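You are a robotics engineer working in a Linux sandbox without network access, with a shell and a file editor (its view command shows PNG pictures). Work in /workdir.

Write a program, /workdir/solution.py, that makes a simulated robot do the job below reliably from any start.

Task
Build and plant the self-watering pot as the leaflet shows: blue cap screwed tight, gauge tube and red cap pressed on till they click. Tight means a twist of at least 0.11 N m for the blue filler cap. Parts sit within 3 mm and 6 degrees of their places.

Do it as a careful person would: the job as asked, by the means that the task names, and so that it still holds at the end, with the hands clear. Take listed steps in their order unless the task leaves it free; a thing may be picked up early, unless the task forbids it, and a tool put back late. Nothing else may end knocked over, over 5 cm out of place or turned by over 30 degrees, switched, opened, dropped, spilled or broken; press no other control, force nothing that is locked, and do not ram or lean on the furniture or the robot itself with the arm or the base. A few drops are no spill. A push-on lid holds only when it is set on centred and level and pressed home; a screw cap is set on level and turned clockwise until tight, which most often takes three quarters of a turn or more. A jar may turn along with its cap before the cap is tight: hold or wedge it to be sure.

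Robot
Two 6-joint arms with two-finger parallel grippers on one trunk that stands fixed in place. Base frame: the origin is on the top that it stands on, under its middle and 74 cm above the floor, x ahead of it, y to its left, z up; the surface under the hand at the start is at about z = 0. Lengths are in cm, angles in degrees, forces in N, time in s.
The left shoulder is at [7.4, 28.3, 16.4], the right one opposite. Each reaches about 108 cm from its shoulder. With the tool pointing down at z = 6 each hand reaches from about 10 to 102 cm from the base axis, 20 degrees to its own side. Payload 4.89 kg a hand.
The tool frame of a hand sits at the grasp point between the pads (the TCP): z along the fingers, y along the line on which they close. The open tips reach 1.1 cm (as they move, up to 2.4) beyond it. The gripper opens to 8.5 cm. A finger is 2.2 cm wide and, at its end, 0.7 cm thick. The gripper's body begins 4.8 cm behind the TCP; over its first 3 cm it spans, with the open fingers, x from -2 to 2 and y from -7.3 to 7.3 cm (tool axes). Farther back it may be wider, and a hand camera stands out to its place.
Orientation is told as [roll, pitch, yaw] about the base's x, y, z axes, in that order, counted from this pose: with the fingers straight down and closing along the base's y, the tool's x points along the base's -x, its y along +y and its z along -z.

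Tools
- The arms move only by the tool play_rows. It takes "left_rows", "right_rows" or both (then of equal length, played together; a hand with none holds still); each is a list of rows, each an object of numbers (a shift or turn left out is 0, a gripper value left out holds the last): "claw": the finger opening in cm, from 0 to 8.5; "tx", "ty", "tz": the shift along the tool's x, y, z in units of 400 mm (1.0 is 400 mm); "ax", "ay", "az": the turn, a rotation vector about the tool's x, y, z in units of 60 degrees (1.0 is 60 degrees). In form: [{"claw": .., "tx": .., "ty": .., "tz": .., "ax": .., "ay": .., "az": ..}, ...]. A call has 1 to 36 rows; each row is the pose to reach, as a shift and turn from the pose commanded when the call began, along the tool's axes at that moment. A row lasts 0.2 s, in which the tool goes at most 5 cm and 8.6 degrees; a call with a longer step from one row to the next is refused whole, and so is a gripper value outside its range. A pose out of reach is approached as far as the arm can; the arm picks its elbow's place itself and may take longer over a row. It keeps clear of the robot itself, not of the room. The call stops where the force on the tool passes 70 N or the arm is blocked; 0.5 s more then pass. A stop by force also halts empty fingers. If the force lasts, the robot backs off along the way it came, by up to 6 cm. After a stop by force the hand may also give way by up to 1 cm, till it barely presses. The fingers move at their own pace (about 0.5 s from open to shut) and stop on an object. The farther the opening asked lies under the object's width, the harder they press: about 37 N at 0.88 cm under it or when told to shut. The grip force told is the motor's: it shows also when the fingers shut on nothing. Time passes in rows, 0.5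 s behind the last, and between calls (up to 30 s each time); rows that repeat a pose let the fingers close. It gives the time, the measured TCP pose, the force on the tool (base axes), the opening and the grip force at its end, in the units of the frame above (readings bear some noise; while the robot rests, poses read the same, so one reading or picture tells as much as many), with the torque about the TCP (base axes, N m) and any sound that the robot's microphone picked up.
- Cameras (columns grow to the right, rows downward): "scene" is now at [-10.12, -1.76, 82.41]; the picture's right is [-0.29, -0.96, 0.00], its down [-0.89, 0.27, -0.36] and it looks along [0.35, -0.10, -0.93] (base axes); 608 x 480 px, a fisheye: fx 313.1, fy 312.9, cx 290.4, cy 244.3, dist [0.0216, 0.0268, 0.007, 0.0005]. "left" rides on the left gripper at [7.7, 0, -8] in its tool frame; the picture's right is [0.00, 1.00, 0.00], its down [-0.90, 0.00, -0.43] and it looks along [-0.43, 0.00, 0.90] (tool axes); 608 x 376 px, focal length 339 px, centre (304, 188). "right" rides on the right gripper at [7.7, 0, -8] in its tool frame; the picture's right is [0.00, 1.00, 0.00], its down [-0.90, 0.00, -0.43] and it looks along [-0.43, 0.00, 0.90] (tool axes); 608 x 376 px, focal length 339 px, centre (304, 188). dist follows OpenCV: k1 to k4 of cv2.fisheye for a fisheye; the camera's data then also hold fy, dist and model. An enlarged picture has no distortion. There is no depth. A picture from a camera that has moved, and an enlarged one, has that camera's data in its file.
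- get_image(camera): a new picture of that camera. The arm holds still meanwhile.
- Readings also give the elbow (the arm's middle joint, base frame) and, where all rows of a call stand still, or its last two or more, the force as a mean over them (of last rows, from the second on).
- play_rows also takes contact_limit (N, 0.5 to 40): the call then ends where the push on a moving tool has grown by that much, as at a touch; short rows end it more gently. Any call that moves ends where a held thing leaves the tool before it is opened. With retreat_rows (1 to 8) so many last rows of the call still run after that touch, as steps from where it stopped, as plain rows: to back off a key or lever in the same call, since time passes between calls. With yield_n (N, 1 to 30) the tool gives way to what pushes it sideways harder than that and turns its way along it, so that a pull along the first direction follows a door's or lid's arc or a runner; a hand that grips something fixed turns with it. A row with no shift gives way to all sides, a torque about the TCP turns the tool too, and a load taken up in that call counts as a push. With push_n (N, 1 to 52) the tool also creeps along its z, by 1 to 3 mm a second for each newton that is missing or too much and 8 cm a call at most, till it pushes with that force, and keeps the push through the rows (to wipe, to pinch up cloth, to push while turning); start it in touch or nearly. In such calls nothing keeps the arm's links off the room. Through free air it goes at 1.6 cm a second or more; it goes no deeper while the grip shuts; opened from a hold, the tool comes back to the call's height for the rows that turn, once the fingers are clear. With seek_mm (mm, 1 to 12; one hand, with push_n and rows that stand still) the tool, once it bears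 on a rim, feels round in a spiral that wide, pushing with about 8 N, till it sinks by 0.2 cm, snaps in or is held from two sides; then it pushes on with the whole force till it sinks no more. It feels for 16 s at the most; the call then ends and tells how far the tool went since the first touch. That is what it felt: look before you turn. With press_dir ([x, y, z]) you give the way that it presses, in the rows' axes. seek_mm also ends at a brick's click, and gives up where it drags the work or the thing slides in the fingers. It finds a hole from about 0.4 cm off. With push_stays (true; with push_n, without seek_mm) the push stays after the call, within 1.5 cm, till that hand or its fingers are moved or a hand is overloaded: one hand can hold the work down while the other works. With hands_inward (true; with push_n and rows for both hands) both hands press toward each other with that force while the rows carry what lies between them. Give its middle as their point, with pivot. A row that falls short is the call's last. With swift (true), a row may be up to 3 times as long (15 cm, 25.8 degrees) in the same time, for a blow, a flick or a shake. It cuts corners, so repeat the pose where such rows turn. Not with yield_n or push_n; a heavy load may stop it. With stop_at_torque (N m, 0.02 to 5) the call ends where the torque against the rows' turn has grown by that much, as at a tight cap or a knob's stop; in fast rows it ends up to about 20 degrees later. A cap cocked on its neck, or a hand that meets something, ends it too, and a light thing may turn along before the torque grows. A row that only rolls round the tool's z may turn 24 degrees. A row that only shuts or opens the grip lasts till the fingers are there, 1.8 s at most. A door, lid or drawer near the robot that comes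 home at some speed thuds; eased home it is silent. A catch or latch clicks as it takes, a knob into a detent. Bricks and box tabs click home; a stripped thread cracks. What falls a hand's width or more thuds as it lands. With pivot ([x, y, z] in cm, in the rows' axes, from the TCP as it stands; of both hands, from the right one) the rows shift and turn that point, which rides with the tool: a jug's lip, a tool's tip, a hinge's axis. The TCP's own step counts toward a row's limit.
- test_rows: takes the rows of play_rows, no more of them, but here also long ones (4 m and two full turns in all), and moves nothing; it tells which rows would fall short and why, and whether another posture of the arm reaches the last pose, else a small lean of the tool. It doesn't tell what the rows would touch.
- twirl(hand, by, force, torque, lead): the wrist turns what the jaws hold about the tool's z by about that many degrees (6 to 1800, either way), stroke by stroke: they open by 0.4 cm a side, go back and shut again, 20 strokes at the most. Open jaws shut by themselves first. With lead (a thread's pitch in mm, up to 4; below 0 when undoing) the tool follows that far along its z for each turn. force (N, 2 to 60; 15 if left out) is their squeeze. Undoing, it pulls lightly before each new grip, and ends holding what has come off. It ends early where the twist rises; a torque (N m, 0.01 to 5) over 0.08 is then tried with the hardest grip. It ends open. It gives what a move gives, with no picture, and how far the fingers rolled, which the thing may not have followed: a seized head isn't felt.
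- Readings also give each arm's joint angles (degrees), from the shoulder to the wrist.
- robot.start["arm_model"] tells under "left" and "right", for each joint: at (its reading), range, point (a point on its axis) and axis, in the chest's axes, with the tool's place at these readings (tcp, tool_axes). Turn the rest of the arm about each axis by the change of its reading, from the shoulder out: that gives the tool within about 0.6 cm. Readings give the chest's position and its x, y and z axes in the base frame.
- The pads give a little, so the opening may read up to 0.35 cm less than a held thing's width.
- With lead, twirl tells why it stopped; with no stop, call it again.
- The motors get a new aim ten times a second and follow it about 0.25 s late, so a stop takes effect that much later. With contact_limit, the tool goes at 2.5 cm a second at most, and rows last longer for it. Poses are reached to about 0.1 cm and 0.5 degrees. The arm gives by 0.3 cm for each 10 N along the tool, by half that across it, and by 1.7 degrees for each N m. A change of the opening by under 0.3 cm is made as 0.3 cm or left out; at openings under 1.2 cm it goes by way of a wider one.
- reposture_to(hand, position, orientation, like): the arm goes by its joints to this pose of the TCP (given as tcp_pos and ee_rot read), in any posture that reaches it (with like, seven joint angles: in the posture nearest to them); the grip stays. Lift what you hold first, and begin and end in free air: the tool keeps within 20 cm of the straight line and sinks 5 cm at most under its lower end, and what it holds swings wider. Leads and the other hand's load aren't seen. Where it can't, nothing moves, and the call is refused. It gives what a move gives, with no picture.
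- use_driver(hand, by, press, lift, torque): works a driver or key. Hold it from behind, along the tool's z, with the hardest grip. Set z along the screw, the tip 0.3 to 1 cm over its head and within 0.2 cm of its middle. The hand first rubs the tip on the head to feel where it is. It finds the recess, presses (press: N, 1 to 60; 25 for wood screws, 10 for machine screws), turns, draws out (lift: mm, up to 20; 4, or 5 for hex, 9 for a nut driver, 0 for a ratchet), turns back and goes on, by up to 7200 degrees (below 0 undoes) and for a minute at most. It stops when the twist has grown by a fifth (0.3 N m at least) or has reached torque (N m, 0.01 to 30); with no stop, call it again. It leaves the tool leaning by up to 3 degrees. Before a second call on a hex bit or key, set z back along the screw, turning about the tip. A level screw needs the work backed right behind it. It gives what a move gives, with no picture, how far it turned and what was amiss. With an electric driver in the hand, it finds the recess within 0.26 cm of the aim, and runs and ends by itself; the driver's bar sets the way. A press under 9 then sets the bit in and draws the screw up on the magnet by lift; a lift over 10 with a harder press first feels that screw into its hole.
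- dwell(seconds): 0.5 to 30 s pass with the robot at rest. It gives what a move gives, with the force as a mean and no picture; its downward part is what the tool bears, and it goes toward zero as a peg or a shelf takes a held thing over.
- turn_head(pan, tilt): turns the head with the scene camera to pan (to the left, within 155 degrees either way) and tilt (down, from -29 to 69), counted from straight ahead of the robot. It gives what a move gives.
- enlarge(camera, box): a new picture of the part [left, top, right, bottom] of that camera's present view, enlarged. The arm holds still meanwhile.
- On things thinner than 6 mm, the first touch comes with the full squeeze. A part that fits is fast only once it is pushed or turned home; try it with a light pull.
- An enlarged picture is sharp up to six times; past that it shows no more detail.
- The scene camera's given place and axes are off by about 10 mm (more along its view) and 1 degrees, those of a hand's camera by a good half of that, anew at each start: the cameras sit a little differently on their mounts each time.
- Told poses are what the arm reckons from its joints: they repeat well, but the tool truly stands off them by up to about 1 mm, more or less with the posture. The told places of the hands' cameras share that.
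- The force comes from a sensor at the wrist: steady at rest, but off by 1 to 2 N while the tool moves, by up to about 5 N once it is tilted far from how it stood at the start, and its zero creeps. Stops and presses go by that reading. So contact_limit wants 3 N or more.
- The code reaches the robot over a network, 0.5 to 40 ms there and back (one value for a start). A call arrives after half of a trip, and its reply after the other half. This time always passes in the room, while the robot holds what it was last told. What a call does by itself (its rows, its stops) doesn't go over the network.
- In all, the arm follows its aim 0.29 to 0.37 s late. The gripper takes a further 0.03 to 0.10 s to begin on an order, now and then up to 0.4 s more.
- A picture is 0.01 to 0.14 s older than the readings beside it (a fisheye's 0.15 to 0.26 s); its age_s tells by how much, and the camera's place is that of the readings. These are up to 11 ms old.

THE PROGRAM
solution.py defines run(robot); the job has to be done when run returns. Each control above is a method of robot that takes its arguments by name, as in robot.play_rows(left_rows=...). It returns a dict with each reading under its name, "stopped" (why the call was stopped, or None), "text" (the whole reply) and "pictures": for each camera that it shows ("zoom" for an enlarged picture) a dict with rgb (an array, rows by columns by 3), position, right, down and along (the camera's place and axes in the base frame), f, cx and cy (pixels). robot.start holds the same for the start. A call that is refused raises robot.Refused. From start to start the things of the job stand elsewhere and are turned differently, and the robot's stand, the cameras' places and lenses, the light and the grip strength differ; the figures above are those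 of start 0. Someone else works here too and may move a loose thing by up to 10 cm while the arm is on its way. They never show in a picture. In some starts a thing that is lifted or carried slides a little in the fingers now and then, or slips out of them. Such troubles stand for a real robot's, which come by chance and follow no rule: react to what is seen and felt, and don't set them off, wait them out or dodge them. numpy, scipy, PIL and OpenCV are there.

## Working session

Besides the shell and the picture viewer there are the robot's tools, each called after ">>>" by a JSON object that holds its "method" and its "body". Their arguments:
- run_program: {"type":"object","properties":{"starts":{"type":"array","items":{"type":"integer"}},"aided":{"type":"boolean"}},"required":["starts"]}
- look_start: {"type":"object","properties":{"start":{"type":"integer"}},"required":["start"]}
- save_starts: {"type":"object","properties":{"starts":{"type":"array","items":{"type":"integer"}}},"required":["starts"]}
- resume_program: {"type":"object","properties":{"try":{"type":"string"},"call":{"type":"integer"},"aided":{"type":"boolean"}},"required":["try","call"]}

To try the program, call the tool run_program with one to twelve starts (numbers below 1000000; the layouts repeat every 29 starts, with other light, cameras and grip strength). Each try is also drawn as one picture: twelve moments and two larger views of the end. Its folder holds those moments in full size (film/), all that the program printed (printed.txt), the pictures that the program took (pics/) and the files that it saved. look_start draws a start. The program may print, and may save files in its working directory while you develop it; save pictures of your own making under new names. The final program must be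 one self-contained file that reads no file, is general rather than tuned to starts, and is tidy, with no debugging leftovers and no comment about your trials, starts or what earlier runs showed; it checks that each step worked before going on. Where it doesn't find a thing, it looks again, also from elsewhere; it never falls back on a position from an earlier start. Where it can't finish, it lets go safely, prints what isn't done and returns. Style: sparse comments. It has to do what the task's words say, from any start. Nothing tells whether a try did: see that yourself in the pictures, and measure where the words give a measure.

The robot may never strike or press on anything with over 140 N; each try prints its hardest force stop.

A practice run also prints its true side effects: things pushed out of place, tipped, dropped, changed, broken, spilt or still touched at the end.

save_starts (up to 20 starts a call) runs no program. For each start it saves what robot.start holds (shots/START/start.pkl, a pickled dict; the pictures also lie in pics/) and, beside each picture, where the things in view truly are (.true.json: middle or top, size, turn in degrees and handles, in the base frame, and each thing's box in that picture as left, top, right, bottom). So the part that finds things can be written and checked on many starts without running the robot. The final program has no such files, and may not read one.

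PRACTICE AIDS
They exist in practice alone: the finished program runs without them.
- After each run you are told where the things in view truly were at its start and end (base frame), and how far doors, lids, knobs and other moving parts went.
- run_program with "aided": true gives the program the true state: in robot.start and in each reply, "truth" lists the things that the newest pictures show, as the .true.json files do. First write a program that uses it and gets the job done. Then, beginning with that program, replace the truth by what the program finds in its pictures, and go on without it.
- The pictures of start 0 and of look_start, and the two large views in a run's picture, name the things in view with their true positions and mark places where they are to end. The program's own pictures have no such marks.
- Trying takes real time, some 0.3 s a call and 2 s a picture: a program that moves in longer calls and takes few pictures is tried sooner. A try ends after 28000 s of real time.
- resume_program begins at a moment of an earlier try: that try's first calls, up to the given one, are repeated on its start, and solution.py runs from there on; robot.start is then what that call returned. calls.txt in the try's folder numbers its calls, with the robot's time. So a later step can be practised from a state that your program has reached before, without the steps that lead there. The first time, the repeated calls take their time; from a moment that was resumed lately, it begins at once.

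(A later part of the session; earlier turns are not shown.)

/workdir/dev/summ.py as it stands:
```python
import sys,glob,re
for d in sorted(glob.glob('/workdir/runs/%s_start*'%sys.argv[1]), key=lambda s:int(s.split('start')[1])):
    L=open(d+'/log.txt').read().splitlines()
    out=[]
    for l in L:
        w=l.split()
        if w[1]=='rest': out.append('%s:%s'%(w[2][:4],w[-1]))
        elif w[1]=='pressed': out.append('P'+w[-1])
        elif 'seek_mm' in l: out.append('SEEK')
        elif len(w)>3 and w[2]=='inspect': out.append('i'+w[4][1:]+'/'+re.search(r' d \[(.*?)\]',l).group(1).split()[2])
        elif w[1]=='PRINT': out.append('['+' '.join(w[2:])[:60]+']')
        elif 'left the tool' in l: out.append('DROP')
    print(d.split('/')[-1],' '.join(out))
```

```bash
cd /workdir && sed -n '/== wick/,/== float/p' runs/034_start51/log.txt | cut -c1-185; echo; awk '$1>560' runs/034_start57/log.txt | grep -vE "sightings|confirm" | cut -c1-185 | head -30; awk '$1>560' runs/034_start57/log.txt | grep -E "sightings|confirm" | awk '{q=substr($5,2)} q>0.47' | cut -c1-130 | head -20
```

```text
  75.7 == wick
  85.0 grasp wick left Seat 0>0 lean 8 yaw 30 twist 3 room 1.00 G [0.25 0.14 3.83] 0.6s
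  90.9 #42 refit1 WICK q0.83 p0.69 n156 at [28.08 37.97  0.4 ] d [-0.   -0.01  0.  ] r [0. 0. 0.] t0
  99.1   l play_rows {'contact_limit': 5} tcp [28.37 38.14  4.22] F [-0.2  0.2  0.1] M [-0.04 -0.02  0.03] w 3.43 
  99.1 #43 refit1 WICK q0.82 p0.53 n154 at [28.08 37.95  0.4 ] d [ 0.   -0.02  0.  ] r [0. 0. 0.] t0
 102.0   grip 0.00 -> 1.0 34.3 F [-0.3  0.4  0.1]
 104.4 #44 check_hold WICK q0.68 p0.26 n119 at [28.1  37.9   2.24] d [ 0.01 -0.1   0.  ] r [-0.1  0.6 -0. ] t1
 110.8 #45 track_assembly ? q0.81 p1.00 n490 at [33.01  4.92  0.  ] d [-0.   -0.09  0.  ] r [0.  0.  0.2] t0
 110.8 #46 check_hold WICK q0.62 p0.32 n102 at [37.06  4.62  4.66] d [-0.01  0.04  0.01] r [ 0.1 -0.2 -0. ] t0
 110.8 #47 check_hold WICK q0.54 p0.35 n122 at [37.06  4.59  4.65] d [-0.02 -0.02  0.01] r [ 0.  -0.1  0. ] t0
 110.8 #48 check_hold WICK q0.27 p0.45 n117 at [37.07  4.67  3.3 ] d [-0.01  0.05  0.26] r [-0.  -0.3 -0. ] t1
 110.8 #49 check_hold WICK q0.54 p0.33 n106 at [37.1   4.58  4.54] d [ 0.01 -0.01 -0.48] r [0.2 0.2 0. ] t0
 110.8 #50 check_hold WICK q0.55 p0.33 n105 at [37.07  4.59  4.61] d [-0.01 -0.01 -0.15] r [0.2 0.  0. ] t0
 110.8 #51 check_hold WICK q0.55 p0.35 n121 at [37.02  4.61  4.75] d [ 0.   -0.03  0.22] r [-0.   0.3 -0. ] t0
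 110.8 #52 check_hold WICK q0.56 p0.35 n121 at [37.    4.62  4.8 ] d [-0.02 -0.03  0.56] r [-0.   0.1 -0. ] t0
 110.8 #53 check_hold WICK q0.15 p0.27 n111 at [37.09  4.59  5.9 ] d [-0.03 -0.01 -0.14] r [-0.  -0.9  0. ] t1
 110.8 #54 track_mouth M0 q0.77 p1.00 n295 at [33.01  4.91  0.  ] d [ 0.01 -0.01  0.  ] r [0. 0. 0.] t0
 112.5 #55 check_hold WICK q0.60 p0.21 n118 at [36.95  4.48  2.03] d [-0.   -0.01  0.02] r [-0.1 -0.7 -0. ] t0
 112.5 #56 track_mouth M0 q0.63 p1.00 n138 at [32.99  4.9   0.  ] d [-0.03 -0.01  0.  ] r [0. 0. 0.] t0
 113.8 #57 check_hold WICK q0.57 p0.22 n118 at [36.97  4.48  2.04] d [ 0.    0.   -0.01] r [0.  0.7 0. ] t0
 113.8 #58 track_mouth M0 q0.62 p1.00 n142 at [32.99  4.91  0.  ] d [0.01 0.01 0.  ] r [0. 0. 0.] t0
 115.1 #59 check_hold WICK q0.58 p0.23 n118 at [37.03  4.58  2.14] d [-0. -0. -0.] r [-0.  -0.4 -0. ] t1
 115.1 #60 track_mouth M0 q0.64 p1.00 n147 at [33.    4.91  0.  ] d [0.01 0.01 0.  ] r [0. 0. 0.] t0
 118.5   l play_rows {'contact_limit': 4} tcp [37.37  4.44  5.34] F [-0.5  0.6  0.3] M [-0.09  0.    0.02] w 1.0 stopped in row 7 (left hand): the force on the tool changed by as much a
 118.5 #61 check_hold WICK q0.68 p0.24 n118 at [37.05  4.54  1.58] d [-0.01  0.    0.02] r [-0.1 -0.3 -0. ] t0
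 120.2   l play_rows {'contact_limit': 9} tcp [37.32  4.42  5.27] F [-0.5  0.6 -0.1] M [-0.07  0.02  0.01] w 1.0 stopped in row 6 (left hand): the force on the tool changed by as much a
 127.2   l play_rows {'push_n': 9, 'seek_mm': 2.5, 'press_dir': [-0.13398618541829202, 0.008647850070603699, 0.9909454661111333]} tcp [37.08  4.11  4.63] F [0.2 0.8 0.7] M [-0.11  0.04 
 127.2 rest wick 0.07
 128.6   grip 1.80 -> 1.89 0.1 F [ 0.3  0.4 -0.1]
 131.0 #62 track_assembly ? q0.80 p1.00 n471 at [32.92  4.75  0.  ] d [-0.09 -0.16  0.  ] r [ 0.   0.  -0.6] t0
 131.0 #63 inspect WICK q0.79 p0.75 n155 at [36.86  4.3   0.82] d [-0.04 -0.03  0.02] r [ 0.1 -0.2  0. ] t0
 131.0 #64 inspect WICK q0.78 p0.72 n156 at [36.82  4.32  1.  ] d [-0.08 -0.01 -0.6 ] r [-0.1 -0.6  0. ] t1
 131.0 == float

 568.1 #164 track_assembly ? q0.62 p1.00 n1072 at [30.4   0.19  0.  ] d [-0.02 -0.02  0.  ] r [ 0.   0.  -0.1] t0
 568.1 #165 check_hold PLANT q0.39 p0.57 n246 at [26.54 -0.96 10.42] d [ 0.12 -0.03  0.07] r [0.3 0.4 0.5] t0
 568.1 #166 check_hold PLANT q0.60 p0.58 n263 at [26.53 -0.84 10.08] d [-0.   -0.02 -0.7 ] r [ 0.3 -0.1  1.6] t0
 568.1 #167 check_hold PLANT q0.60 p0.58 n262 at [26.53 -0.85 10.1 ] d [ 0.01 -0.03 -0.22] r [ 0.3 -0.1  1.6] t0
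 568.1 #168 check_hold PLANT q0.60 p0.58 n261 at [26.53 -0.85 10.11] d [ 0.01 -0.03  0.17] r [ 0.3 -0.2  1.7] t0
 568.1 #169 check_hold PLANT q0.61 p0.58 n262 at [26.53 -0.86 10.13] d [ 0.01 -0.02  0.66] r [ 0.3 -0.2  1.7] t0
 568.1 #170 check_hold PLANT q0.38 p0.58 n219 at [26.54 -1.1  10.71] d [ 0.25 -0.03  0.47] r [0.3 2.5 1.5] t2
 568.1 #171 check_hold PLANT q0.28 p0.55 n202 at [26.55 -0.75 11.45] d [-0.09 -0.05  0.13] r [ 0.3 -1.3  1.7] t1
 572.6   r play_rows {} tcp [26.53 -0.9  17.12] F [ 0.5  0.3 -0.1] M [-0.03  0.05  0.03] w 2.89 stopped in row 3 (right hand): the held thing left the tool; the commanded pose is now th
 572.6 PRINT plant: the right hand did not get there (stopped in row 3 (right hand): the held thing left the tool; the commanded pose is now the measured one)
 574.0   grip 4.89 -> 4.9 0.1 F [ 0.7  0.3 -0.1]
 580.8 #172 track_assembly ? q0.61 p1.00 n1285 at [30.41  0.17  0.  ] d [ 0.01 -0.02  0.  ] r [0.  0.  0.1] t0
 580.8 #173 inspect PLANT q0.33 p0.42 n266 at [26.62 -0.93  3.64] d [ 0.13 -0.02 -0.01] r [0.3 0.9 0.3] t1
 580.8 #174 inspect PLANT q0.31 p0.42 n269 at [26.59 -0.99  3.98] d [ 0.1  -0.08 -0.47] r [0.8 1.1 0.3] t1
 979.2 grasp plant right Seat 0>0 lean 0 yaw 63 twist 16 room 0.50 G [0.   0.   6.25] 0.7s
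 984.5 #368 refit1 PLANT q0.57 p0.60 n268 at [26.7  -0.92  3.62] d [ 0.03 -0.05  0.  ] r [ 0.   0.  -0.5] t0
 993.6   r play_rows {'contact_limit': 5} tcp [26.75 -0.89  9.82] F [0.6 0.7 0.7] M [-0.08  0.06  0.01] w 6.53 
 993.6 #369 refit1 PLANT q0.53 p0.59 n214 at [26.7  -0.93  3.62] d [ 0.   -0.01  0.  ] r [ 0.   0.  -0.1] t0
 996.4   grip 2.90 -> 4.05 26.1 F [ 0.9  0.1 -0.5]
 998.9 #370 check_hold PLANT q0.56 p0.53 n219 at [26.61 -0.97  5.39] d [0.07 0.05 0.  ] r [-0.1  0.7  0.1] t1
1004.3 #371 track_assembly ? q0.65 p1.00 n1073 at [30.41  0.2   0.  ] d [0.   0.03 0.  ] r [ 0.  0. -0.] t0
1004.3 #372 check_hold PLANT q0.48 p0.55 n247 at [26.52 -0.82 10.36] d [-0.02 -0.01  0.1 ] r [ 0.2 -1.1  0.7] t1
1004.3 #373 check_hold PLANT q0.43 p0.41 n298 at [26.5  -0.29  9.18] d [-0.55 -0.01  0.18] r [ 0.  -7.1 -0. ] t7
1004.3 #374 check_hold PLANT q0.59 p0.56 n250 at [26.51 -0.78 10.2 ] d [-0.08  0.   -0.34] r [ 0.1 -0.6  1.5] t1
1004.3 #375 check_hold PLANT q0.59 p0.56 n250 at [26.51 -0.78 10.2 ] d [-0.07 -0.    0.05] r [ 0.1 -0.6  1.5] t1
1004.3 #376 check_hold PLANT q0.59 p0.55 n249 at [26.51 -0.78 10.22] d [-0.06 -0.    0.53] r [ 0.1 -0.7  1.5] t1
1004.3 #377 check_hold PLANT q0.41 p0.58 n231 at [26.52 -0.92 10.55] d [ 0.08 -0.01  0.6 ] r [0.1 0.4 1. ] t0
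1004.3 #378 check_hold PLANT q0.30 p0.50 n226 at [26.48 -0.57 11.08] d [-0.27  0.02  0.48] r [-0.1 -4.   0.7] t4
1004.3 #379 check_hold PLANT q0.60 p0.55 n237 at [26.51 -0.78 10.2 ] d [0.01 0.   0.01] r [-0.   0.2  0.2] t1
1004.3 #380 track_mouth POT q0.61 p0.82 n197 at [26.58 -0.93  3.15] d [ 0.08 -0.05  0.  ] r [0. 0. 0.] t0
 760.5 #268 sightings1 PLANT q0.48 p0.57 n230 at [27.05  0.29  5.1 ] d [-0.1  -0.25 -0.  ] r [ 0.   0.  -3.8] t0
 841.2 #316 sightings1 PLANT q0.50 p0.53 n241 at [26.96  0.52  5.13] d [-0.2   0.13  0.03] r [ 2.4  1.4 -0.3] t3
```

>>> {"method": "run_program", "body": {"starts": [58,59,60,61,62,63,64,65,66,67,68,69]}}

```text
start 58: the program ran to its end; ended at 599 s after 349 calls; force stops 0; side effects: none; picture: runs/035_start58/film.png
truly, at the start (base frame, cm): pot tank middle [39.6, 7.2, 2.8], turned 155.0 degrees; yellow float middle [28.0, 32.0, 4.2], turned -90.0 degrees; grey deck middle [39.5, 25.2, 2.1], turned -97.0 degrees; green strainer middle [25.6, -31.2, 2.1], turned 73.0 degrees; black inner pot middle [40.5, -21.9, 2.6], turned -92.0 degrees; baby alocasia middle [39.5, -31.8, 4.5], turned -92.0 degrees; blue filler cap middle [24.3, -9.6, 1.2], turned -23.0 degrees; clear gauge tube middle [28.0, 25.5, 2.9], turned -90.0 degrees; red gauge cap middle [34.3, -21.1, 1.1], turned -79.0 degrees; self-watering pot leaflet middle [61.3, -2.0, 13.3], turned -88.0 degrees; teal planter tray middle [34.3, -26.7, 0.8], turned -92.0 degrees; blue planter tray middle [35.0, 32.0, 0.8], turned -90.0 degrees
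truly, at the end (base frame, cm): pot tank middle [39.7, 7.2, 2.8], turned 155.0 degrees; clay wick middle [43.3, 5.5, 2.2], turned -70.0 degrees; yellow float middle [36.7, 5.5, 4.6], turned -151.0 degrees; grey deck middle [39.7, 7.2, 5.5], turned 154.0 degrees; black inner pot middle [43.3, 5.5, 5.3], turned -57.0 degrees; baby alocasia middle [43.3, 5.2, 7.7], turned 154.0 degrees; blue filler cap middle [35.9, 11.3, 6.4], turned -3.0 degrees; clear gauge tube middle [36.7, 5.6, 7.6], turned -100.0 degrees; red gauge cap middle [36.7, 5.6, 10.0], turned -31.0 degrees
The pot is built and planted.

start 59: the program ran to its end; ended at 607 s after 359 calls; force stops 0; side effects: none; picture: runs/035_start59/film.png
truly, at the start (base frame, cm): pot tank middle [29.4, -0.5, 2.8], turned -120.0 degrees; yellow float middle [23.0, 32.0, 4.2], turned -90.0 degrees; grey deck middle [34.9, 24.9, 2.1], turned 40.0 degrees; black inner pot middle [36.0, -21.0, 2.6], turned -90.0 degrees; baby alocasia middle [35.3, -31.0, 4.5], turned -90.0 degrees; clear gauge tube middle [23.0, 25.5, 2.9], turned -90.0 degrees; red gauge cap middle [29.9, -22.9, 1.1], turned 128.0 degrees; self-watering pot leaflet middle [55.5, 3.0, 13.3], turned -90.0 degrees; tube plug middle [49.3, -57.0, 0.7], turned 90.0 degrees; tube plug middle [49.3, -58.9, 0.7], turned 90.0 degrees; teal planter tray middle [30.0, -26.0, 0.8], turned -90.0 degrees; tube plug middle [49.3, -60.8, 0.7], turned 90.0 degrees
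truly, at the end (base frame, cm): pot tank middle [29.4, -0.5, 2.8], turned -120.0 degrees; clay wick middle [31.4, 2.9, 2.2], turned -150.0 degrees; yellow float middle [30.8, -3.7, 4.6], turned -103.0 degrees; grey deck middle [29.4, -0.6, 5.5], turned -121.0 degrees; black inner pot middle [31.5, 2.9, 5.3], turned -45.0 degrees; baby alocasia middle [31.8, 2.8, 7.7], turned -121.0 degrees; blue filler cap middle [25.1, -4.0, 6.4], turned 42.0 degrees; clear gauge tube middle [30.8, -3.7, 7.6], turned -120.0 degrees; red gauge cap middle [30.8, -3.7, 10.0], turned 155.0 degrees
The pot is built and planted.

start 60: the program ran to its end; ended at 589 s after 364 calls; force stops 0; side effects: none; picture: runs/035_start60/film.png
truly, at the start (base frame, cm): pot tank middle [38.1, -2.2, 2.8], turned -95.0 degrees; yellow float middle [28.0, 32.0, 4.2], turned -90.0 degrees; grey deck middle [40.3, 26.2, 2.1], turned -40.0 degrees; green strainer middle [26.1, -9.7, 1.7], turned -32.0 degrees; black inner pot middle [41.0, -21.0, 2.6], turned -90.0 degrees; baby alocasia middle [40.3, -31.0, 4.5], turned -90.0 degrees; blue filler cap middle [27.6, -24.6, 1.6], turned -105.0 degrees; clear gauge tube middle [28.0, 25.5, 2.9], turned -90.0 degrees; self-watering pot leaflet middle [60.5, 3.0, 13.3], turned -90.0 degrees; teal planter tray middle [35.0, -26.0, 0.8], turned -90.0 degrees; blue planter tray middle [35.0, 32.0, 0.8], turned -90.0 degrees
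truly, at the end (base frame, cm): pot tank middle [38.2, -2.2, 2.8], turned -94.0 degrees; clay wick middle [38.6, 1.8, 2.2], turned -79.0 degrees; yellow float middle [40.9, -4.5, 4.6], turned -163.0 degrees; grey deck middle [38.3, -2.1, 5.5], turned -94.0 degrees; black inner pot middle [38.6, 1.9, 5.3], turned -34.0 degrees; baby alocasia middle [39.0, 1.8, 7.7], turned -94.0 degrees; blue filler cap middle [35.9, -7.1, 6.4], turned -108.0 degrees; clear gauge tube middle [41.0, -4.3, 7.6], turned -95.0 degrees; red gauge cap middle [41.0, -4.3, 10.0], turned -166.0 degrees
The pot is built and planted.

start 61: the program ran to its end; ended at 604 s after 365 calls; force stops 0; side effects: none; picture: runs/035_start61/film.png
truly, at the start (base frame, cm): pot tank middle [36.6, 1.8, 2.8], turned -97.0 degrees; yellow float middle [23.0, 32.0, 4.2], turned -90.0 degrees; grey deck middle [32.3, 32.9, 1.8], turned -101.0 degrees; green strainer middle [22.0, -10.2, 1.7], turned 119.0 degrees; black inner pot middle [35.0, -21.8, 2.6], turned -91.0 degrees; baby alocasia middle [34.0, -31.8, 4.5], turned -91.0 degrees; blue filler cap middle [26.5, -36.0, 1.6], turned 35.0 degrees; clear gauge tube middle [23.0, 25.5, 2.9], turned -90.0 degrees; red gauge cap middle [26.9, -9.5, 0.7], turned -31.0 degrees; self-watering pot leaflet middle [55.5, 3.0, 13.3], turned -90.0 degrees; blue planter tray middle [30.0, 32.0, 0.8], turned -90.0 degrees
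truly, at the end (base frame, cm): pot tank middle [36.6, 1.8, 2.8], turned -97.0 degrees; clay wick middle [37.2, 5.8, 2.2], turned -128.0 degrees; yellow float middle [39.2, -0.6, 4.6], turned -121.0 degrees; grey deck middle [36.7, 1.9, 5.5], turned -97.0 degrees; black inner pot middle [37.2, 5.8, 5.3], turned -38.0 degrees; baby alocasia middle [37.5, 5.8, 7.7], turned -97.0 degrees; blue filler cap middle [34.1, -3.0, 6.4], turned -165.0 degrees; clear gauge tube middle [39.2, -0.5, 7.6], turned -157.0 degrees; red gauge cap middle [39.2, -0.5, 10.0], turned -35.0 degrees
The pot is built and planted.

start 62: the program ran to its end; ended at 576 s after 346 calls; force stops 0; side effects: none; picture: runs/035_start62/film.png
truly, at the start (base frame, cm): pot tank middle [36.8, 3.5, 2.8], turned 56.0 degrees; grey deck middle [41.0, 34.9, 2.1], turned 38.0 degrees; green strainer middle [32.4, -20.9, 2.1], turned 14.0 degrees; black inner pot middle [40.3, -20.5, 2.6], turned -93.0 degrees; baby alocasia middle [39.1, -30.5, 4.5], turned -93.0 degrees; blue filler cap middle [31.2, -15.8, 1.6], turned 32.0 degrees; clear gauge tube middle [28.0, 25.5, 2.9], turned -90.0 degrees; red gauge cap middle [31.9, -32.5, 1.1], turned 133.0 degrees; self-watering pot leaflet middle [60.8, 3.6, 13.3], turned -91.0 degrees; teal planter tray middle [34.1, -25.2, 0.8], turned -93.0 degrees; blue planter tray middle [35.0, 32.0, 0.8], turned -90.0 degrees
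truly, at the end (base frame, cm): pot tank middle [36.8, 3.5, 2.8], turned 56.0 degrees; clay wick middle [34.6, 0.2, 2.2], turned -49.0 degrees; yellow float middle [35.6, 6.7, 4.6], turned -101.0 degrees; grey deck middle [36.8, 3.5, 5.5], turned 56.0 degrees; black inner pot middle [34.6, 0.2, 5.3], turned -82.0 degrees; baby alocasia middle [34.3, 0.4, 7.7], turned 56.0 degrees; blue filler cap middle [41.4, 6.7, 6.4], turned -60.0 degrees; clear gauge tube middle [35.6, 6.8, 7.6], turned -94.0 degrees; red gauge cap middle [35.6, 6.8, 10.0], turned -125.0 degrees
The pot is built and planted.

start 63: the program ran to its end; ended at 636 s after 366 calls; force stops 0; side effects: none; picture: runs/035_start63/film.png
truly, at the start (base frame, cm): pot tank middle [28.7, -0.1, 2.8], turned 73.0 degrees; yellow float middle [28.0, 32.0, 4.2], turned -90.0 degrees; grey deck middle [41.6, 34.3, 2.1], turned -170.0 degrees; green strainer middle [33.3, -16.4, 2.1], turned 65.0 degrees; black inner pot middle [41.0, -21.0, 2.6], turned -90.0 degrees; baby alocasia middle [40.3, -31.0, 4.5], turned -90.0 degrees; blue filler cap middle [24.7, -33.5, 1.6], turned -31.0 degrees; red gauge cap middle [27.5, -39.8, 0.7], turned -168.0 degrees; self-watering pot leaflet middle [60.5, 3.0, 13.3], turned -90.0 degrees; blue planter tray middle [35.0, 32.0, 0.8], turned -90.0 degrees; teal planter tray middle [35.0, -26.0, 0.8], turned -90.0 degrees; tube plug middle [54.3, -57.0, 0.7], turned 90.0 degrees; tube plug middle [54.3, -58.9, 0.7], turned 90.0 degrees; tube plug middle [54.3, -60.8, 0.7], turned 90.0 degrees
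truly, at the end (base frame, cm): pot tank middle [28.7, -0.1, 2.8], turned 73.0 degrees; clay wick middle [27.5, -3.9, 2.2], turned -152.0 degrees; yellow float middle [26.6, 2.6, 4.6], turned -170.0 degrees; grey deck middle [28.7, -0.1, 5.5], turned 73.0 degrees; black inner pot middle [27.6, -3.9, 5.3], turned -47.0 degrees; baby alocasia middle [27.3, -3.8, 7.7], turned 73.0 degrees; blue filler cap middle [32.2, 4.3, 6.4], turned 118.0 degrees; clear gauge tube middle [26.6, 2.7, 7.6], turned -122.0 degrees; red gauge cap middle [26.6, 2.7, 10.0], turned -79.0 degrees
The pot is built and planted.

start 64: the program ran to its end; ended at 627 s after 368 calls; force stops 0; side effects: none; picture: runs/035_start64/film.png
truly, at the start (base frame, cm): pot tank middle [39.9, 2.4, 2.8], turned -63.0 degrees; yellow float middle [28.0, 32.0, 4.2], turned -90.0 degrees; grey deck middle [37.7, 36.8, 2.1], turned 69.0 degrees; green strainer middle [32.3, -31.6, 2.1], turned -144.0 degrees; black inner pot middle [40.5, -20.9, 2.6], turned -89.0 degrees; baby alocasia middle [40.0, -30.9, 4.5], turned -89.0 degrees; blue filler cap middle [24.7, -36.8, 1.6], turned 44.0 degrees; clear gauge tube middle [28.0, 25.5, 2.9], turned -90.0 degrees; red gauge cap middle [34.0, -21.5, 1.1], turned -139.0 degrees; self-watering pot leaflet middle [61.3, 2.9, 13.3], turned -90.0 degrees; blue planter tray middle [35.0, 32.0, 0.8], turned -90.0 degrees; teal planter tray middle [34.6, -25.9, 0.8], turned -89.0 degrees
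truly, at the end (base frame, cm): pot tank middle [39.9, 2.4, 2.8], turned -63.0 degrees; clay wick middle [38.1, 6.0, 2.2], turned -63.0 degrees; yellow float middle [43.3, 1.8, 4.6], turned -127.0 degrees; grey deck middle [39.9, 2.5, 5.5], turned -63.0 degrees; black inner pot middle [38.1, 6.1, 5.3], turned -90.0 degrees; baby alocasia middle [38.4, 6.2, 7.7], turned -64.0 degrees; blue filler cap middle [40.5, -3.0, 6.4], turned 148.0 degrees; clear gauge tube middle [43.3, 2.0, 7.6], turned -108.0 degrees; red gauge cap middle [43.3, 2.0, 10.0], turned -68.0 degrees
The pot is built and planted.

start 65: the program ran to its end; ended at 637 s after 399 calls; force stops 0; side effects: none; picture: runs/035_start65/film.png
truly, at the start (base frame, cm): pot tank middle [25.5, 0.8, 2.8], turned 130.0 degrees; grey deck middle [37.5, 27.0, 2.1], turned 96.0 degrees; green strainer middle [24.6, -20.5, 2.1], turned 80.0 degrees; black inner pot middle [34.4, -19.8, 2.6], turned -88.0 degrees; baby alocasia middle [34.0, -29.8, 4.5], turned -88.0 degrees; blue filler cap middle [27.0, -29.4, 1.6], turned -167.0 degrees; red gauge cap middle [27.0, -25.0, 1.1], turned -98.0 degrees; self-watering pot leaflet middle [56.0, 4.8, 13.3], turned -89.0 degrees; teal planter tray middle [28.5, -25.0, 0.8], turned -88.0 degrees; blue planter tray middle [30.0, 32.0, 0.8], turned -90.0 degrees
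truly, at the end (base frame, cm): pot tank middle [25.5, 0.8, 2.8], turned 130.0 degrees; clay wick middle [28.1, -2.3, 2.2], turned -155.0 degrees; yellow float middle [22.1, 0.5, 4.6], turned -116.0 degrees; grey deck middle [25.5, 0.7, 5.5], turned 129.0 degrees; black inner pot middle [28.1, -2.4, 5.3], turned -79.0 degrees; baby alocasia middle [27.7, -2.6, 7.7], turned 130.0 degrees; blue filler cap middle [23.8, 6.0, 6.4], turned -171.0 degrees; clear gauge tube middle [22.1, 0.5, 7.6], turned -140.0 degrees; red gauge cap middle [22.1, 0.5, 10.0], turned -48.0 degrees
The pot is built and planted.

start 66: the program ran to its end; ended at 626 s after 383 calls; force stops 0; side effects: none; picture: runs/035_start66/film.png
truly, at the start (base frame, cm): pot tank middle [37.0, 8.0, 2.8], turned 95.0 degrees; yellow float middle [28.0, 32.0, 4.2], turned -90.0 degrees; grey deck middle [49.5, 34.1, 2.3], turned 12.0 degrees; green strainer middle [32.9, -30.9, 2.1], turned -96.0 degrees; black inner pot middle [41.0, -21.0, 2.6], turned -90.0 degrees; baby alocasia middle [40.3, -31.0, 4.5], turned -90.0 degrees; blue filler cap middle [27.6, -45.8, 1.2], turned 114.0 degrees; clear gauge tube middle [28.0, 25.5, 2.9], turned -90.0 degrees; red gauge cap middle [24.3, -36.5, 1.1], turned -70.0 degrees; self-watering pot leaflet middle [60.5, 3.0, 13.3], turned -90.0 degrees; blue planter tray middle [35.0, 32.0, 0.8], turned -90.0 degrees; teal planter tray middle [35.0, -26.0, 0.8], turned -90.0 degrees; tube plug middle [54.3, -57.0, 0.7], turned 90.0 degrees; tube plug middle [54.3, -58.9, 0.7], turned 90.0 degrees
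truly, at the end (base frame, cm): pot tank middle [37.0, 8.0, 2.8], turned 95.0 degrees; clay wick middle [37.3, 4.0, 2.2], turned -101.0 degrees; yellow float middle [34.0, 9.8, 4.6], turned -149.0 degrees; grey deck middle [37.0, 8.1, 5.5], turned 94.0 degrees; black inner pot middle [37.3, 4.1, 5.3], turned -40.0 degrees; baby alocasia middle [37.0, 4.0, 7.7], turned 95.0 degrees; blue filler cap middle [38.6, 13.4, 6.4], turned 151.0 degrees; clear gauge tube middle [34.1, 9.8, 7.6], turned -85.0 degrees; red gauge cap middle [34.1, 9.8, 10.0], turned 55.0 degrees
The pot is built and planted.

start 67: the program ran to its end; ended at 627 s after 401 calls; force stops 0; side effects: none; picture: runs/035_start67/film.png
truly, at the start (base frame, cm): pot tank middle [32.0, 4.2, 2.8], turned -130.0 degrees; grey deck middle [41.1, 36.7, 2.1], turned 158.0 degrees; green strainer middle [30.3, -17.9, 2.1], turned -143.0 degrees; black inner pot middle [41.0, -21.0, 2.6], turned -90.0 degrees; baby alocasia middle [40.3, -31.0, 4.5], turned -90.0 degrees; blue filler cap middle [24.0, -45.2, 1.2], turned -54.0 degrees; red gauge cap middle [33.0, -46.0, 0.7], turned 133.0 degrees; self-watering pot leaflet middle [60.5, 3.0, 13.3], turned -90.0 degrees; teal planter tray middle [35.0, -26.0, 0.8], turned -90.0 degrees; blue planter tray middle [35.0, 32.0, 0.8], turned -90.0 degrees
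truly, at the end (base frame, cm): pot tank middle [32.0, 4.3, 2.8], turned -131.0 degrees; clay wick middle [34.6, 7.3, 2.2], turned -70.0 degrees; yellow float middle [32.9, 0.9, 4.6], turned -153.0 degrees; grey deck middle [32.1, 4.3, 5.5], turned -131.0 degrees; black inner pot middle [34.7, 7.3, 5.3], turned -70.0 degrees; baby alocasia middle [35.0, 7.1, 7.7], turned -131.0 degrees; blue filler cap middle [27.1, 1.7, 6.4], turned -17.0 degrees; clear gauge tube middle [32.9, 0.9, 7.6], turned -130.0 degrees; red gauge cap middle [32.9, 0.9, 10.0], turned -133.0 degrees
The pot is built and planted.

start 68: the program ran to its end; ended at 662 s after 399 calls; force stops 0; side effects: none; picture: runs/035_start68/film.png
truly, at the start (base frame, cm): pot tank middle [35.5, -5.3, 2.8], turned -38.0 degrees; grey deck middle [39.2, 31.1, 2.0], turned 167.0 degrees; green strainer middle [28.2, -33.0, 2.1], turned 163.0 degrees; black inner pot middle [41.0, -26.0, 2.6], turned -90.0 degrees; baby alocasia middle [40.3, -36.0, 4.5], turned -90.0 degrees; blue filler cap middle [34.5, -26.4, 1.6], turned 104.0 degrees; red gauge cap middle [23.5, -39.9, 1.1], turned -20.0 degrees; self-watering pot leaflet middle [60.7, -6.2, 13.3], turned -89.0 degrees; blue planter tray middle [35.0, 27.0, 0.8], turned -90.0 degrees; teal planter tray middle [35.0, -31.0, 0.8], turned -90.0 degrees
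truly, at the end (base frame, cm): pot tank middle [35.5, -5.3, 2.8], turned -38.0 degrees; clay wick middle [32.3, -2.9, 2.2], turned -160.0 degrees; yellow float middle [38.7, -4.3, 4.6], turned -143.0 degrees; grey deck middle [35.5, -5.3, 5.5], turned -38.0 degrees; black inner pot middle [32.3, -2.8, 5.3], turned -69.0 degrees; baby alocasia middle [32.5, -2.6, 7.7], turned -38.0 degrees; blue filler cap middle [38.3, -10.0, 6.4], turned 130.0 degrees; clear gauge tube middle [38.8, -4.3, 7.6], turned -143.0 degrees; red gauge cap middle [38.8, -4.3, 10.0], turned 123.0 degrees
deck: the deck is not where it was
The pot is built and planted.

start 69: the program ran to its end; ended at 686 s after 400 calls; force stops 0; side effects: none; picture: runs/035_start69/film.png
truly, at the start (base frame, cm): pot tank middle [36.2, 2.4, 2.8], turned -141.0 degrees; yellow float middle [28.0, 27.0, 4.2], turned -90.0 degrees; grey deck middle [39.4, 31.2, 2.0], turned -46.0 degrees; green strainer middle [27.8, -17.5, 1.7], turned -105.0 degrees; black inner pot middle [41.0, -26.0, 2.6], turned -90.0 degrees; baby alocasia middle [40.3, -36.0, 4.5], turned -90.0 degrees; blue filler cap middle [33.2, -40.0, 1.6], turned -151.0 degrees; clear gauge tube middle [28.0, 20.5, 2.9], turned -90.0 degrees; red gauge cap middle [25.3, -38.4, 1.1], turned 25.0 degrees; self-watering pot leaflet middle [61.2, 2.4, 13.3], turned -88.0 degrees; teal planter tray middle [35.0, -31.0, 0.8], turned -90.0 degrees; blue planter tray middle [35.0, 27.0, 0.8], turned -90.0 degrees
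truly, at the end (base frame, cm): pot tank middle [36.1, 2.4, 2.8], turned -141.0 degrees; clay wick middle [39.3, 4.8, 2.2], turned -157.0 degrees; yellow float middle [36.4, -1.1, 4.6], turned -126.0 degrees; grey deck middle [36.2, 2.3, 5.5], turned -142.0 degrees; black inner pot middle [39.3, 4.8, 5.3], turned -36.0 degrees; baby alocasia middle [39.5, 4.6, 7.7], turned -142.0 degrees; blue filler cap middle [30.8, 0.7, 6.4], turned -5.0 degrees; clear gauge tube middle [36.3, -1.1, 7.6], turned -112.0 degrees; red gauge cap middle [36.3, -1.1, 10.0], turned 103.0 degrees
plant: the right hand did not get there (stopped in row 7 (right hand): the held thing left the tool; the commanded pose is now the measured one)
The pot is built and planted.
```

```bash
cd /workdir && cat dev/build.sh && dev/build.sh && wc -l solution.py && diff -r src /tmp/src_034 && echo same; grep -n -i -E "trace|debug|trial|start [0-9]|truth|open\(|imwrite|save" solution.py | head -30
```

```text
#!/bin/bash
# build.sh [extra files...]
cd /workdir; cat src/*.py "$@" > solution.py; python3 -c "import ast;ast.parse(open('solution.py').read())" && wc -l solution.py
1571 solution.py
1571 solution.py
same
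```

```bash
cd /workdir && python3 dev/summ.py 035 2>&1 | tail -60
```

```text
035_start58 wick:0.01 i0.71/0.03 i0.66/-0.54 floa:-0.03 i0.86/0.02 i0.83/-0.45 deck:0.05 i0.72/0.06 i0.71/-0.72 stra:0.01 i0.90/0.02 i0.89/-0.72 blue:0.56 i0.72/0.54 i0.73/-0.23 i0.73/-0.02 i0.73/-0.8 gaug:0.18 i0.76/0.12 i0.75/-0.64 red:0.15 i0.84/0.06 i0.83/-0.72 inne:-0.05 i0.77/-0.06 i0.77/-0.85 plan:0.02 i0.63/0.02 i0.63/-0.74 [The pot is built and planted.]
035_start59 wick:-0.06 i0.81/0.01 i0.64/-0.13 floa:-0.00 i0.66/0.05 i0.62/-0.22 deck:0.05 i0.73/0.1 i0.66/-0.37 stra:0.00 i0.84/-0.01 i0.83/-0.75 blue:0.56 i0.85/0.58 i0.85/-0.22 i0.69/-0.05 i0.69/-0.82 gaug:0.22 i0.69/0.09 i0.68/-0.66 red:0.13 i0.78/0.01 i0.78/-0.75 inne:-0.07 i0.76/-0.07 i0.76/-0.86 plan:-0.04 i0.60/0.01 i0.53/-0.66 [The pot is built and planted.]
035_start60 wick:0.02 i0.67/-0.02 i0.63/-0.55 floa:-0.01 i0.70/0.05 i0.67/-0.36 deck:-0.03 i0.66/-0.01 i0.62/-0.37 stra:0.02 i0.91/0.03 i0.91/-0.74 blue:0.61 i0.71/0.59 i0.72/-0.18 i0.70/0.01 i0.70/-0.75 gaug:0.14 i0.69/0.08 i0.69/-0.67 red:0.17 i0.82/0.09 i0.82/-0.69 inne:-0.03 i0.77/-0.02 i0.77/-0.8 plan:0.04 i0.64/0.07 i0.63/-0.68 [The pot is built and planted.]
035_start61 wick:-0.02 i0.86/0.04 i0.72/0.19 floa:0.01 i0.70/0.06 i0.65/-0.07 deck:0.06 i0.68/0.08 i0.67/-0.22 stra:0.00 i0.89/0.01 i0.88/-0.74 blue:0.58 i0.78/0.57 i0.79/-0.21 i0.74/-0.02 i0.74/-0.79 gaug:0.24 i0.61/0.13 i0.60/-0.61 red:0.13 i0.84/0.02 i0.84/-0.74 inne:-0.07 i0.78/-0.08 i0.78/-0.86 plan:-0.03 i0.65/0.04 i0.64/-0.72 [The pot is built and planted.]
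035_start62 wick:-0.05 i0.65/0. i0.65/-0.58 floa:-0.11 i0.81/-0.04 i0.78/-0.49 deck:0.00 i0.78/0.02 i0.69/-0.44 stra:-0.02 i0.92/0.01 i0.91/-0.73 blue:0.59 i0.79/0.55 i0.79/-0.22 i0.74/-0.04 i0.74/-0.81 gaug:0.15 i0.71/0.13 i0.71/-0.63 red:0.13 i0.82/0.02 i0.82/-0.74 inne:-0.06 i0.77/-0.04 i0.76/-0.82 plan:-0.00 i0.65/0.02 i0.65/-0.72 [The pot is built and planted.]
035_start63 wick:-0.00 i0.78/0.08 i0.76/-0.57 floa:-0.06 i0.88/0.03 i0.84/-0.47 deck:0.03 i0.76/-0.05 i0.63/-0.38 stra:0.00 i0.90/0. i0.39/0.07 blue:0.56 i0.86/0.57 i0.86/-0.22 i0.77/-0.05 i0.77/-0.83 gaug:0.16 i0.77/0.1 i0.77/-0.67 red:0.17 i0.89/0.05 i0.89/-0.71 inne:-0.07 i0.82/-0.04 i0.82/-0.83 plan:-0.03 i0.67/-0.01 i0.62/-0.75 [The pot is built and planted.]
035_start64 wick:0.00 i0.66/0.06 i0.62/-0.44 floa:-0.02 i0.79/0. i0.74/-0.41 deck:-0.02 i0.77/0.05 i0.68/-0.33 stra:0.00 i0.88/0.03 i0.88/-0.73 blue:0.59 i0.84/0.59 i0.85/-0.2 i0.66/0.01 i0.65/-0.75 gaug:0.18 i0.72/0.08 i0.72/-0.67 red:0.15 i0.81/0.05 i0.80/-0.73 inne:-0.03 i0.72/-0.06 i0.72/-0.84 plan:-0.00 i0.63/0. i0.62/-0.75 [The pot is built and planted.]
035_start65 wick:-0.03 i0.82/-0.02 i0.62/-0.1 floa:-0.03 i0.84/-0.01 i0.78/-0.3 deck:-0.00 i0.82/0.05 i0.82/-0.74 stra:0.01 i0.87/0.02 i0.86/-0.73 blue:0.56 i0.79/0.52 i0.79/-0.26 i0.73/-0.01 i0.70/-0.74 gaug:0.21 i0.69/0.09 i0.68/-0.65 red:0.13 i0.88/0.03 i0.87/-0.74 inne:-0.09 i0.81/-0.09 i0.81/-0.87 plan:-0.06 i0.46/-0.07 i0.45/-0.77 [The pot is built and planted.]
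035_start66 wick:-0.01 i0.66/-0.01 i0.61/-0.55 floa:-0.10 i0.81/-0.06 i0.80/-0.5 deck:0.01 i0.78/0.07 i0.66/-0.35 stra:0.01 i0.88/0.04 i0.88/-0.71 blue:0.58 i0.73/0.55 i0.72/-0.17 i0.72/-0.01 i0.72/-0.78 gaug:0.17 i0.70/0.15 i0.70/-0.61 red:0.16 i0.88/0.08 i0.30/0.5 inne:-0.05 i0.79/-0.02 i0.78/-0.81 plan:-0.02 i0.66/0.03 i0.65/-0.73 [The pot is built and planted.]
035_start67 wick:-0.19 i0.70/-0.01 i0.69/-0.6 floa:0.05 i0.73/0.06 i0.71/-0.41 deck:0.05 i0.76/0.05 i0.76/-0.73 stra:-0.06 i0.81/0.03 i0.81/-0.71 blue:0.93 i0.85/0.56 i0.86/-0.21 i0.68/-0.02 i0.66/-0.73 gaug:0.18 i0.68/0.11 i0.68/-0.65 red:0.11 i0.77/0.05 i0.77/-0.71 inne:-0.10 i0.67/-0.12 i0.66/-0.9 plan:-0.05 i0.56/0.06 i0.54/-0.66 [The pot is built and planted.]
035_start68 wick:0.17 i0.63/0.14 i0.63/-0.42 floa:-0.04 i0.80/-0.07 i0.78/-0.64 [deck: the deck is not where it was] deck:0.11 i0.71/0.03 i0.65/-0.5 stra:0.00 i0.88/0.06 i0.88/-0.68 blue:0.59 i0.78/0.57 i0.77/-0.2 i0.74/-0.01 i0.71/-0.74 gaug:0.18 i0.68/0.14 i0.69/-0.62 red:0.17 i0.84/0.05 i0.19/0.41 inne:-0.01 i0.81/-0.06 i0.81/-0.84 plan:-0.00 i0.62/0.04 i0.61/-0.7 [The pot is built and planted.]
035_start69 wick:0.03 i0.69/0. i0.65/-0.59 floa:0.07 i0.73/0.02 i0.71/-0.52 deck:0.02 i0.72/0.01 i0.72/-0.75 stra:0.00 i0.87/0.02 i0.87/-0.73 blue:0.60 i0.78/0.57 i0.78/-0.2 i0.72/-0.02 i0.70/-0.76 gaug:0.20 i0.71/0.13 i0.71/-0.64 red:0.15 i0.86/0.04 i0.86/-0.72 inne:-0.05 i0.78/-0.08 i0.78/-0.86 DROP [plant: the right hand did not get there (stopped in row 7 (r] plan:-0.01 i0.61/0.04 i0.61/-0.7 [The pot is built and planted.]
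```

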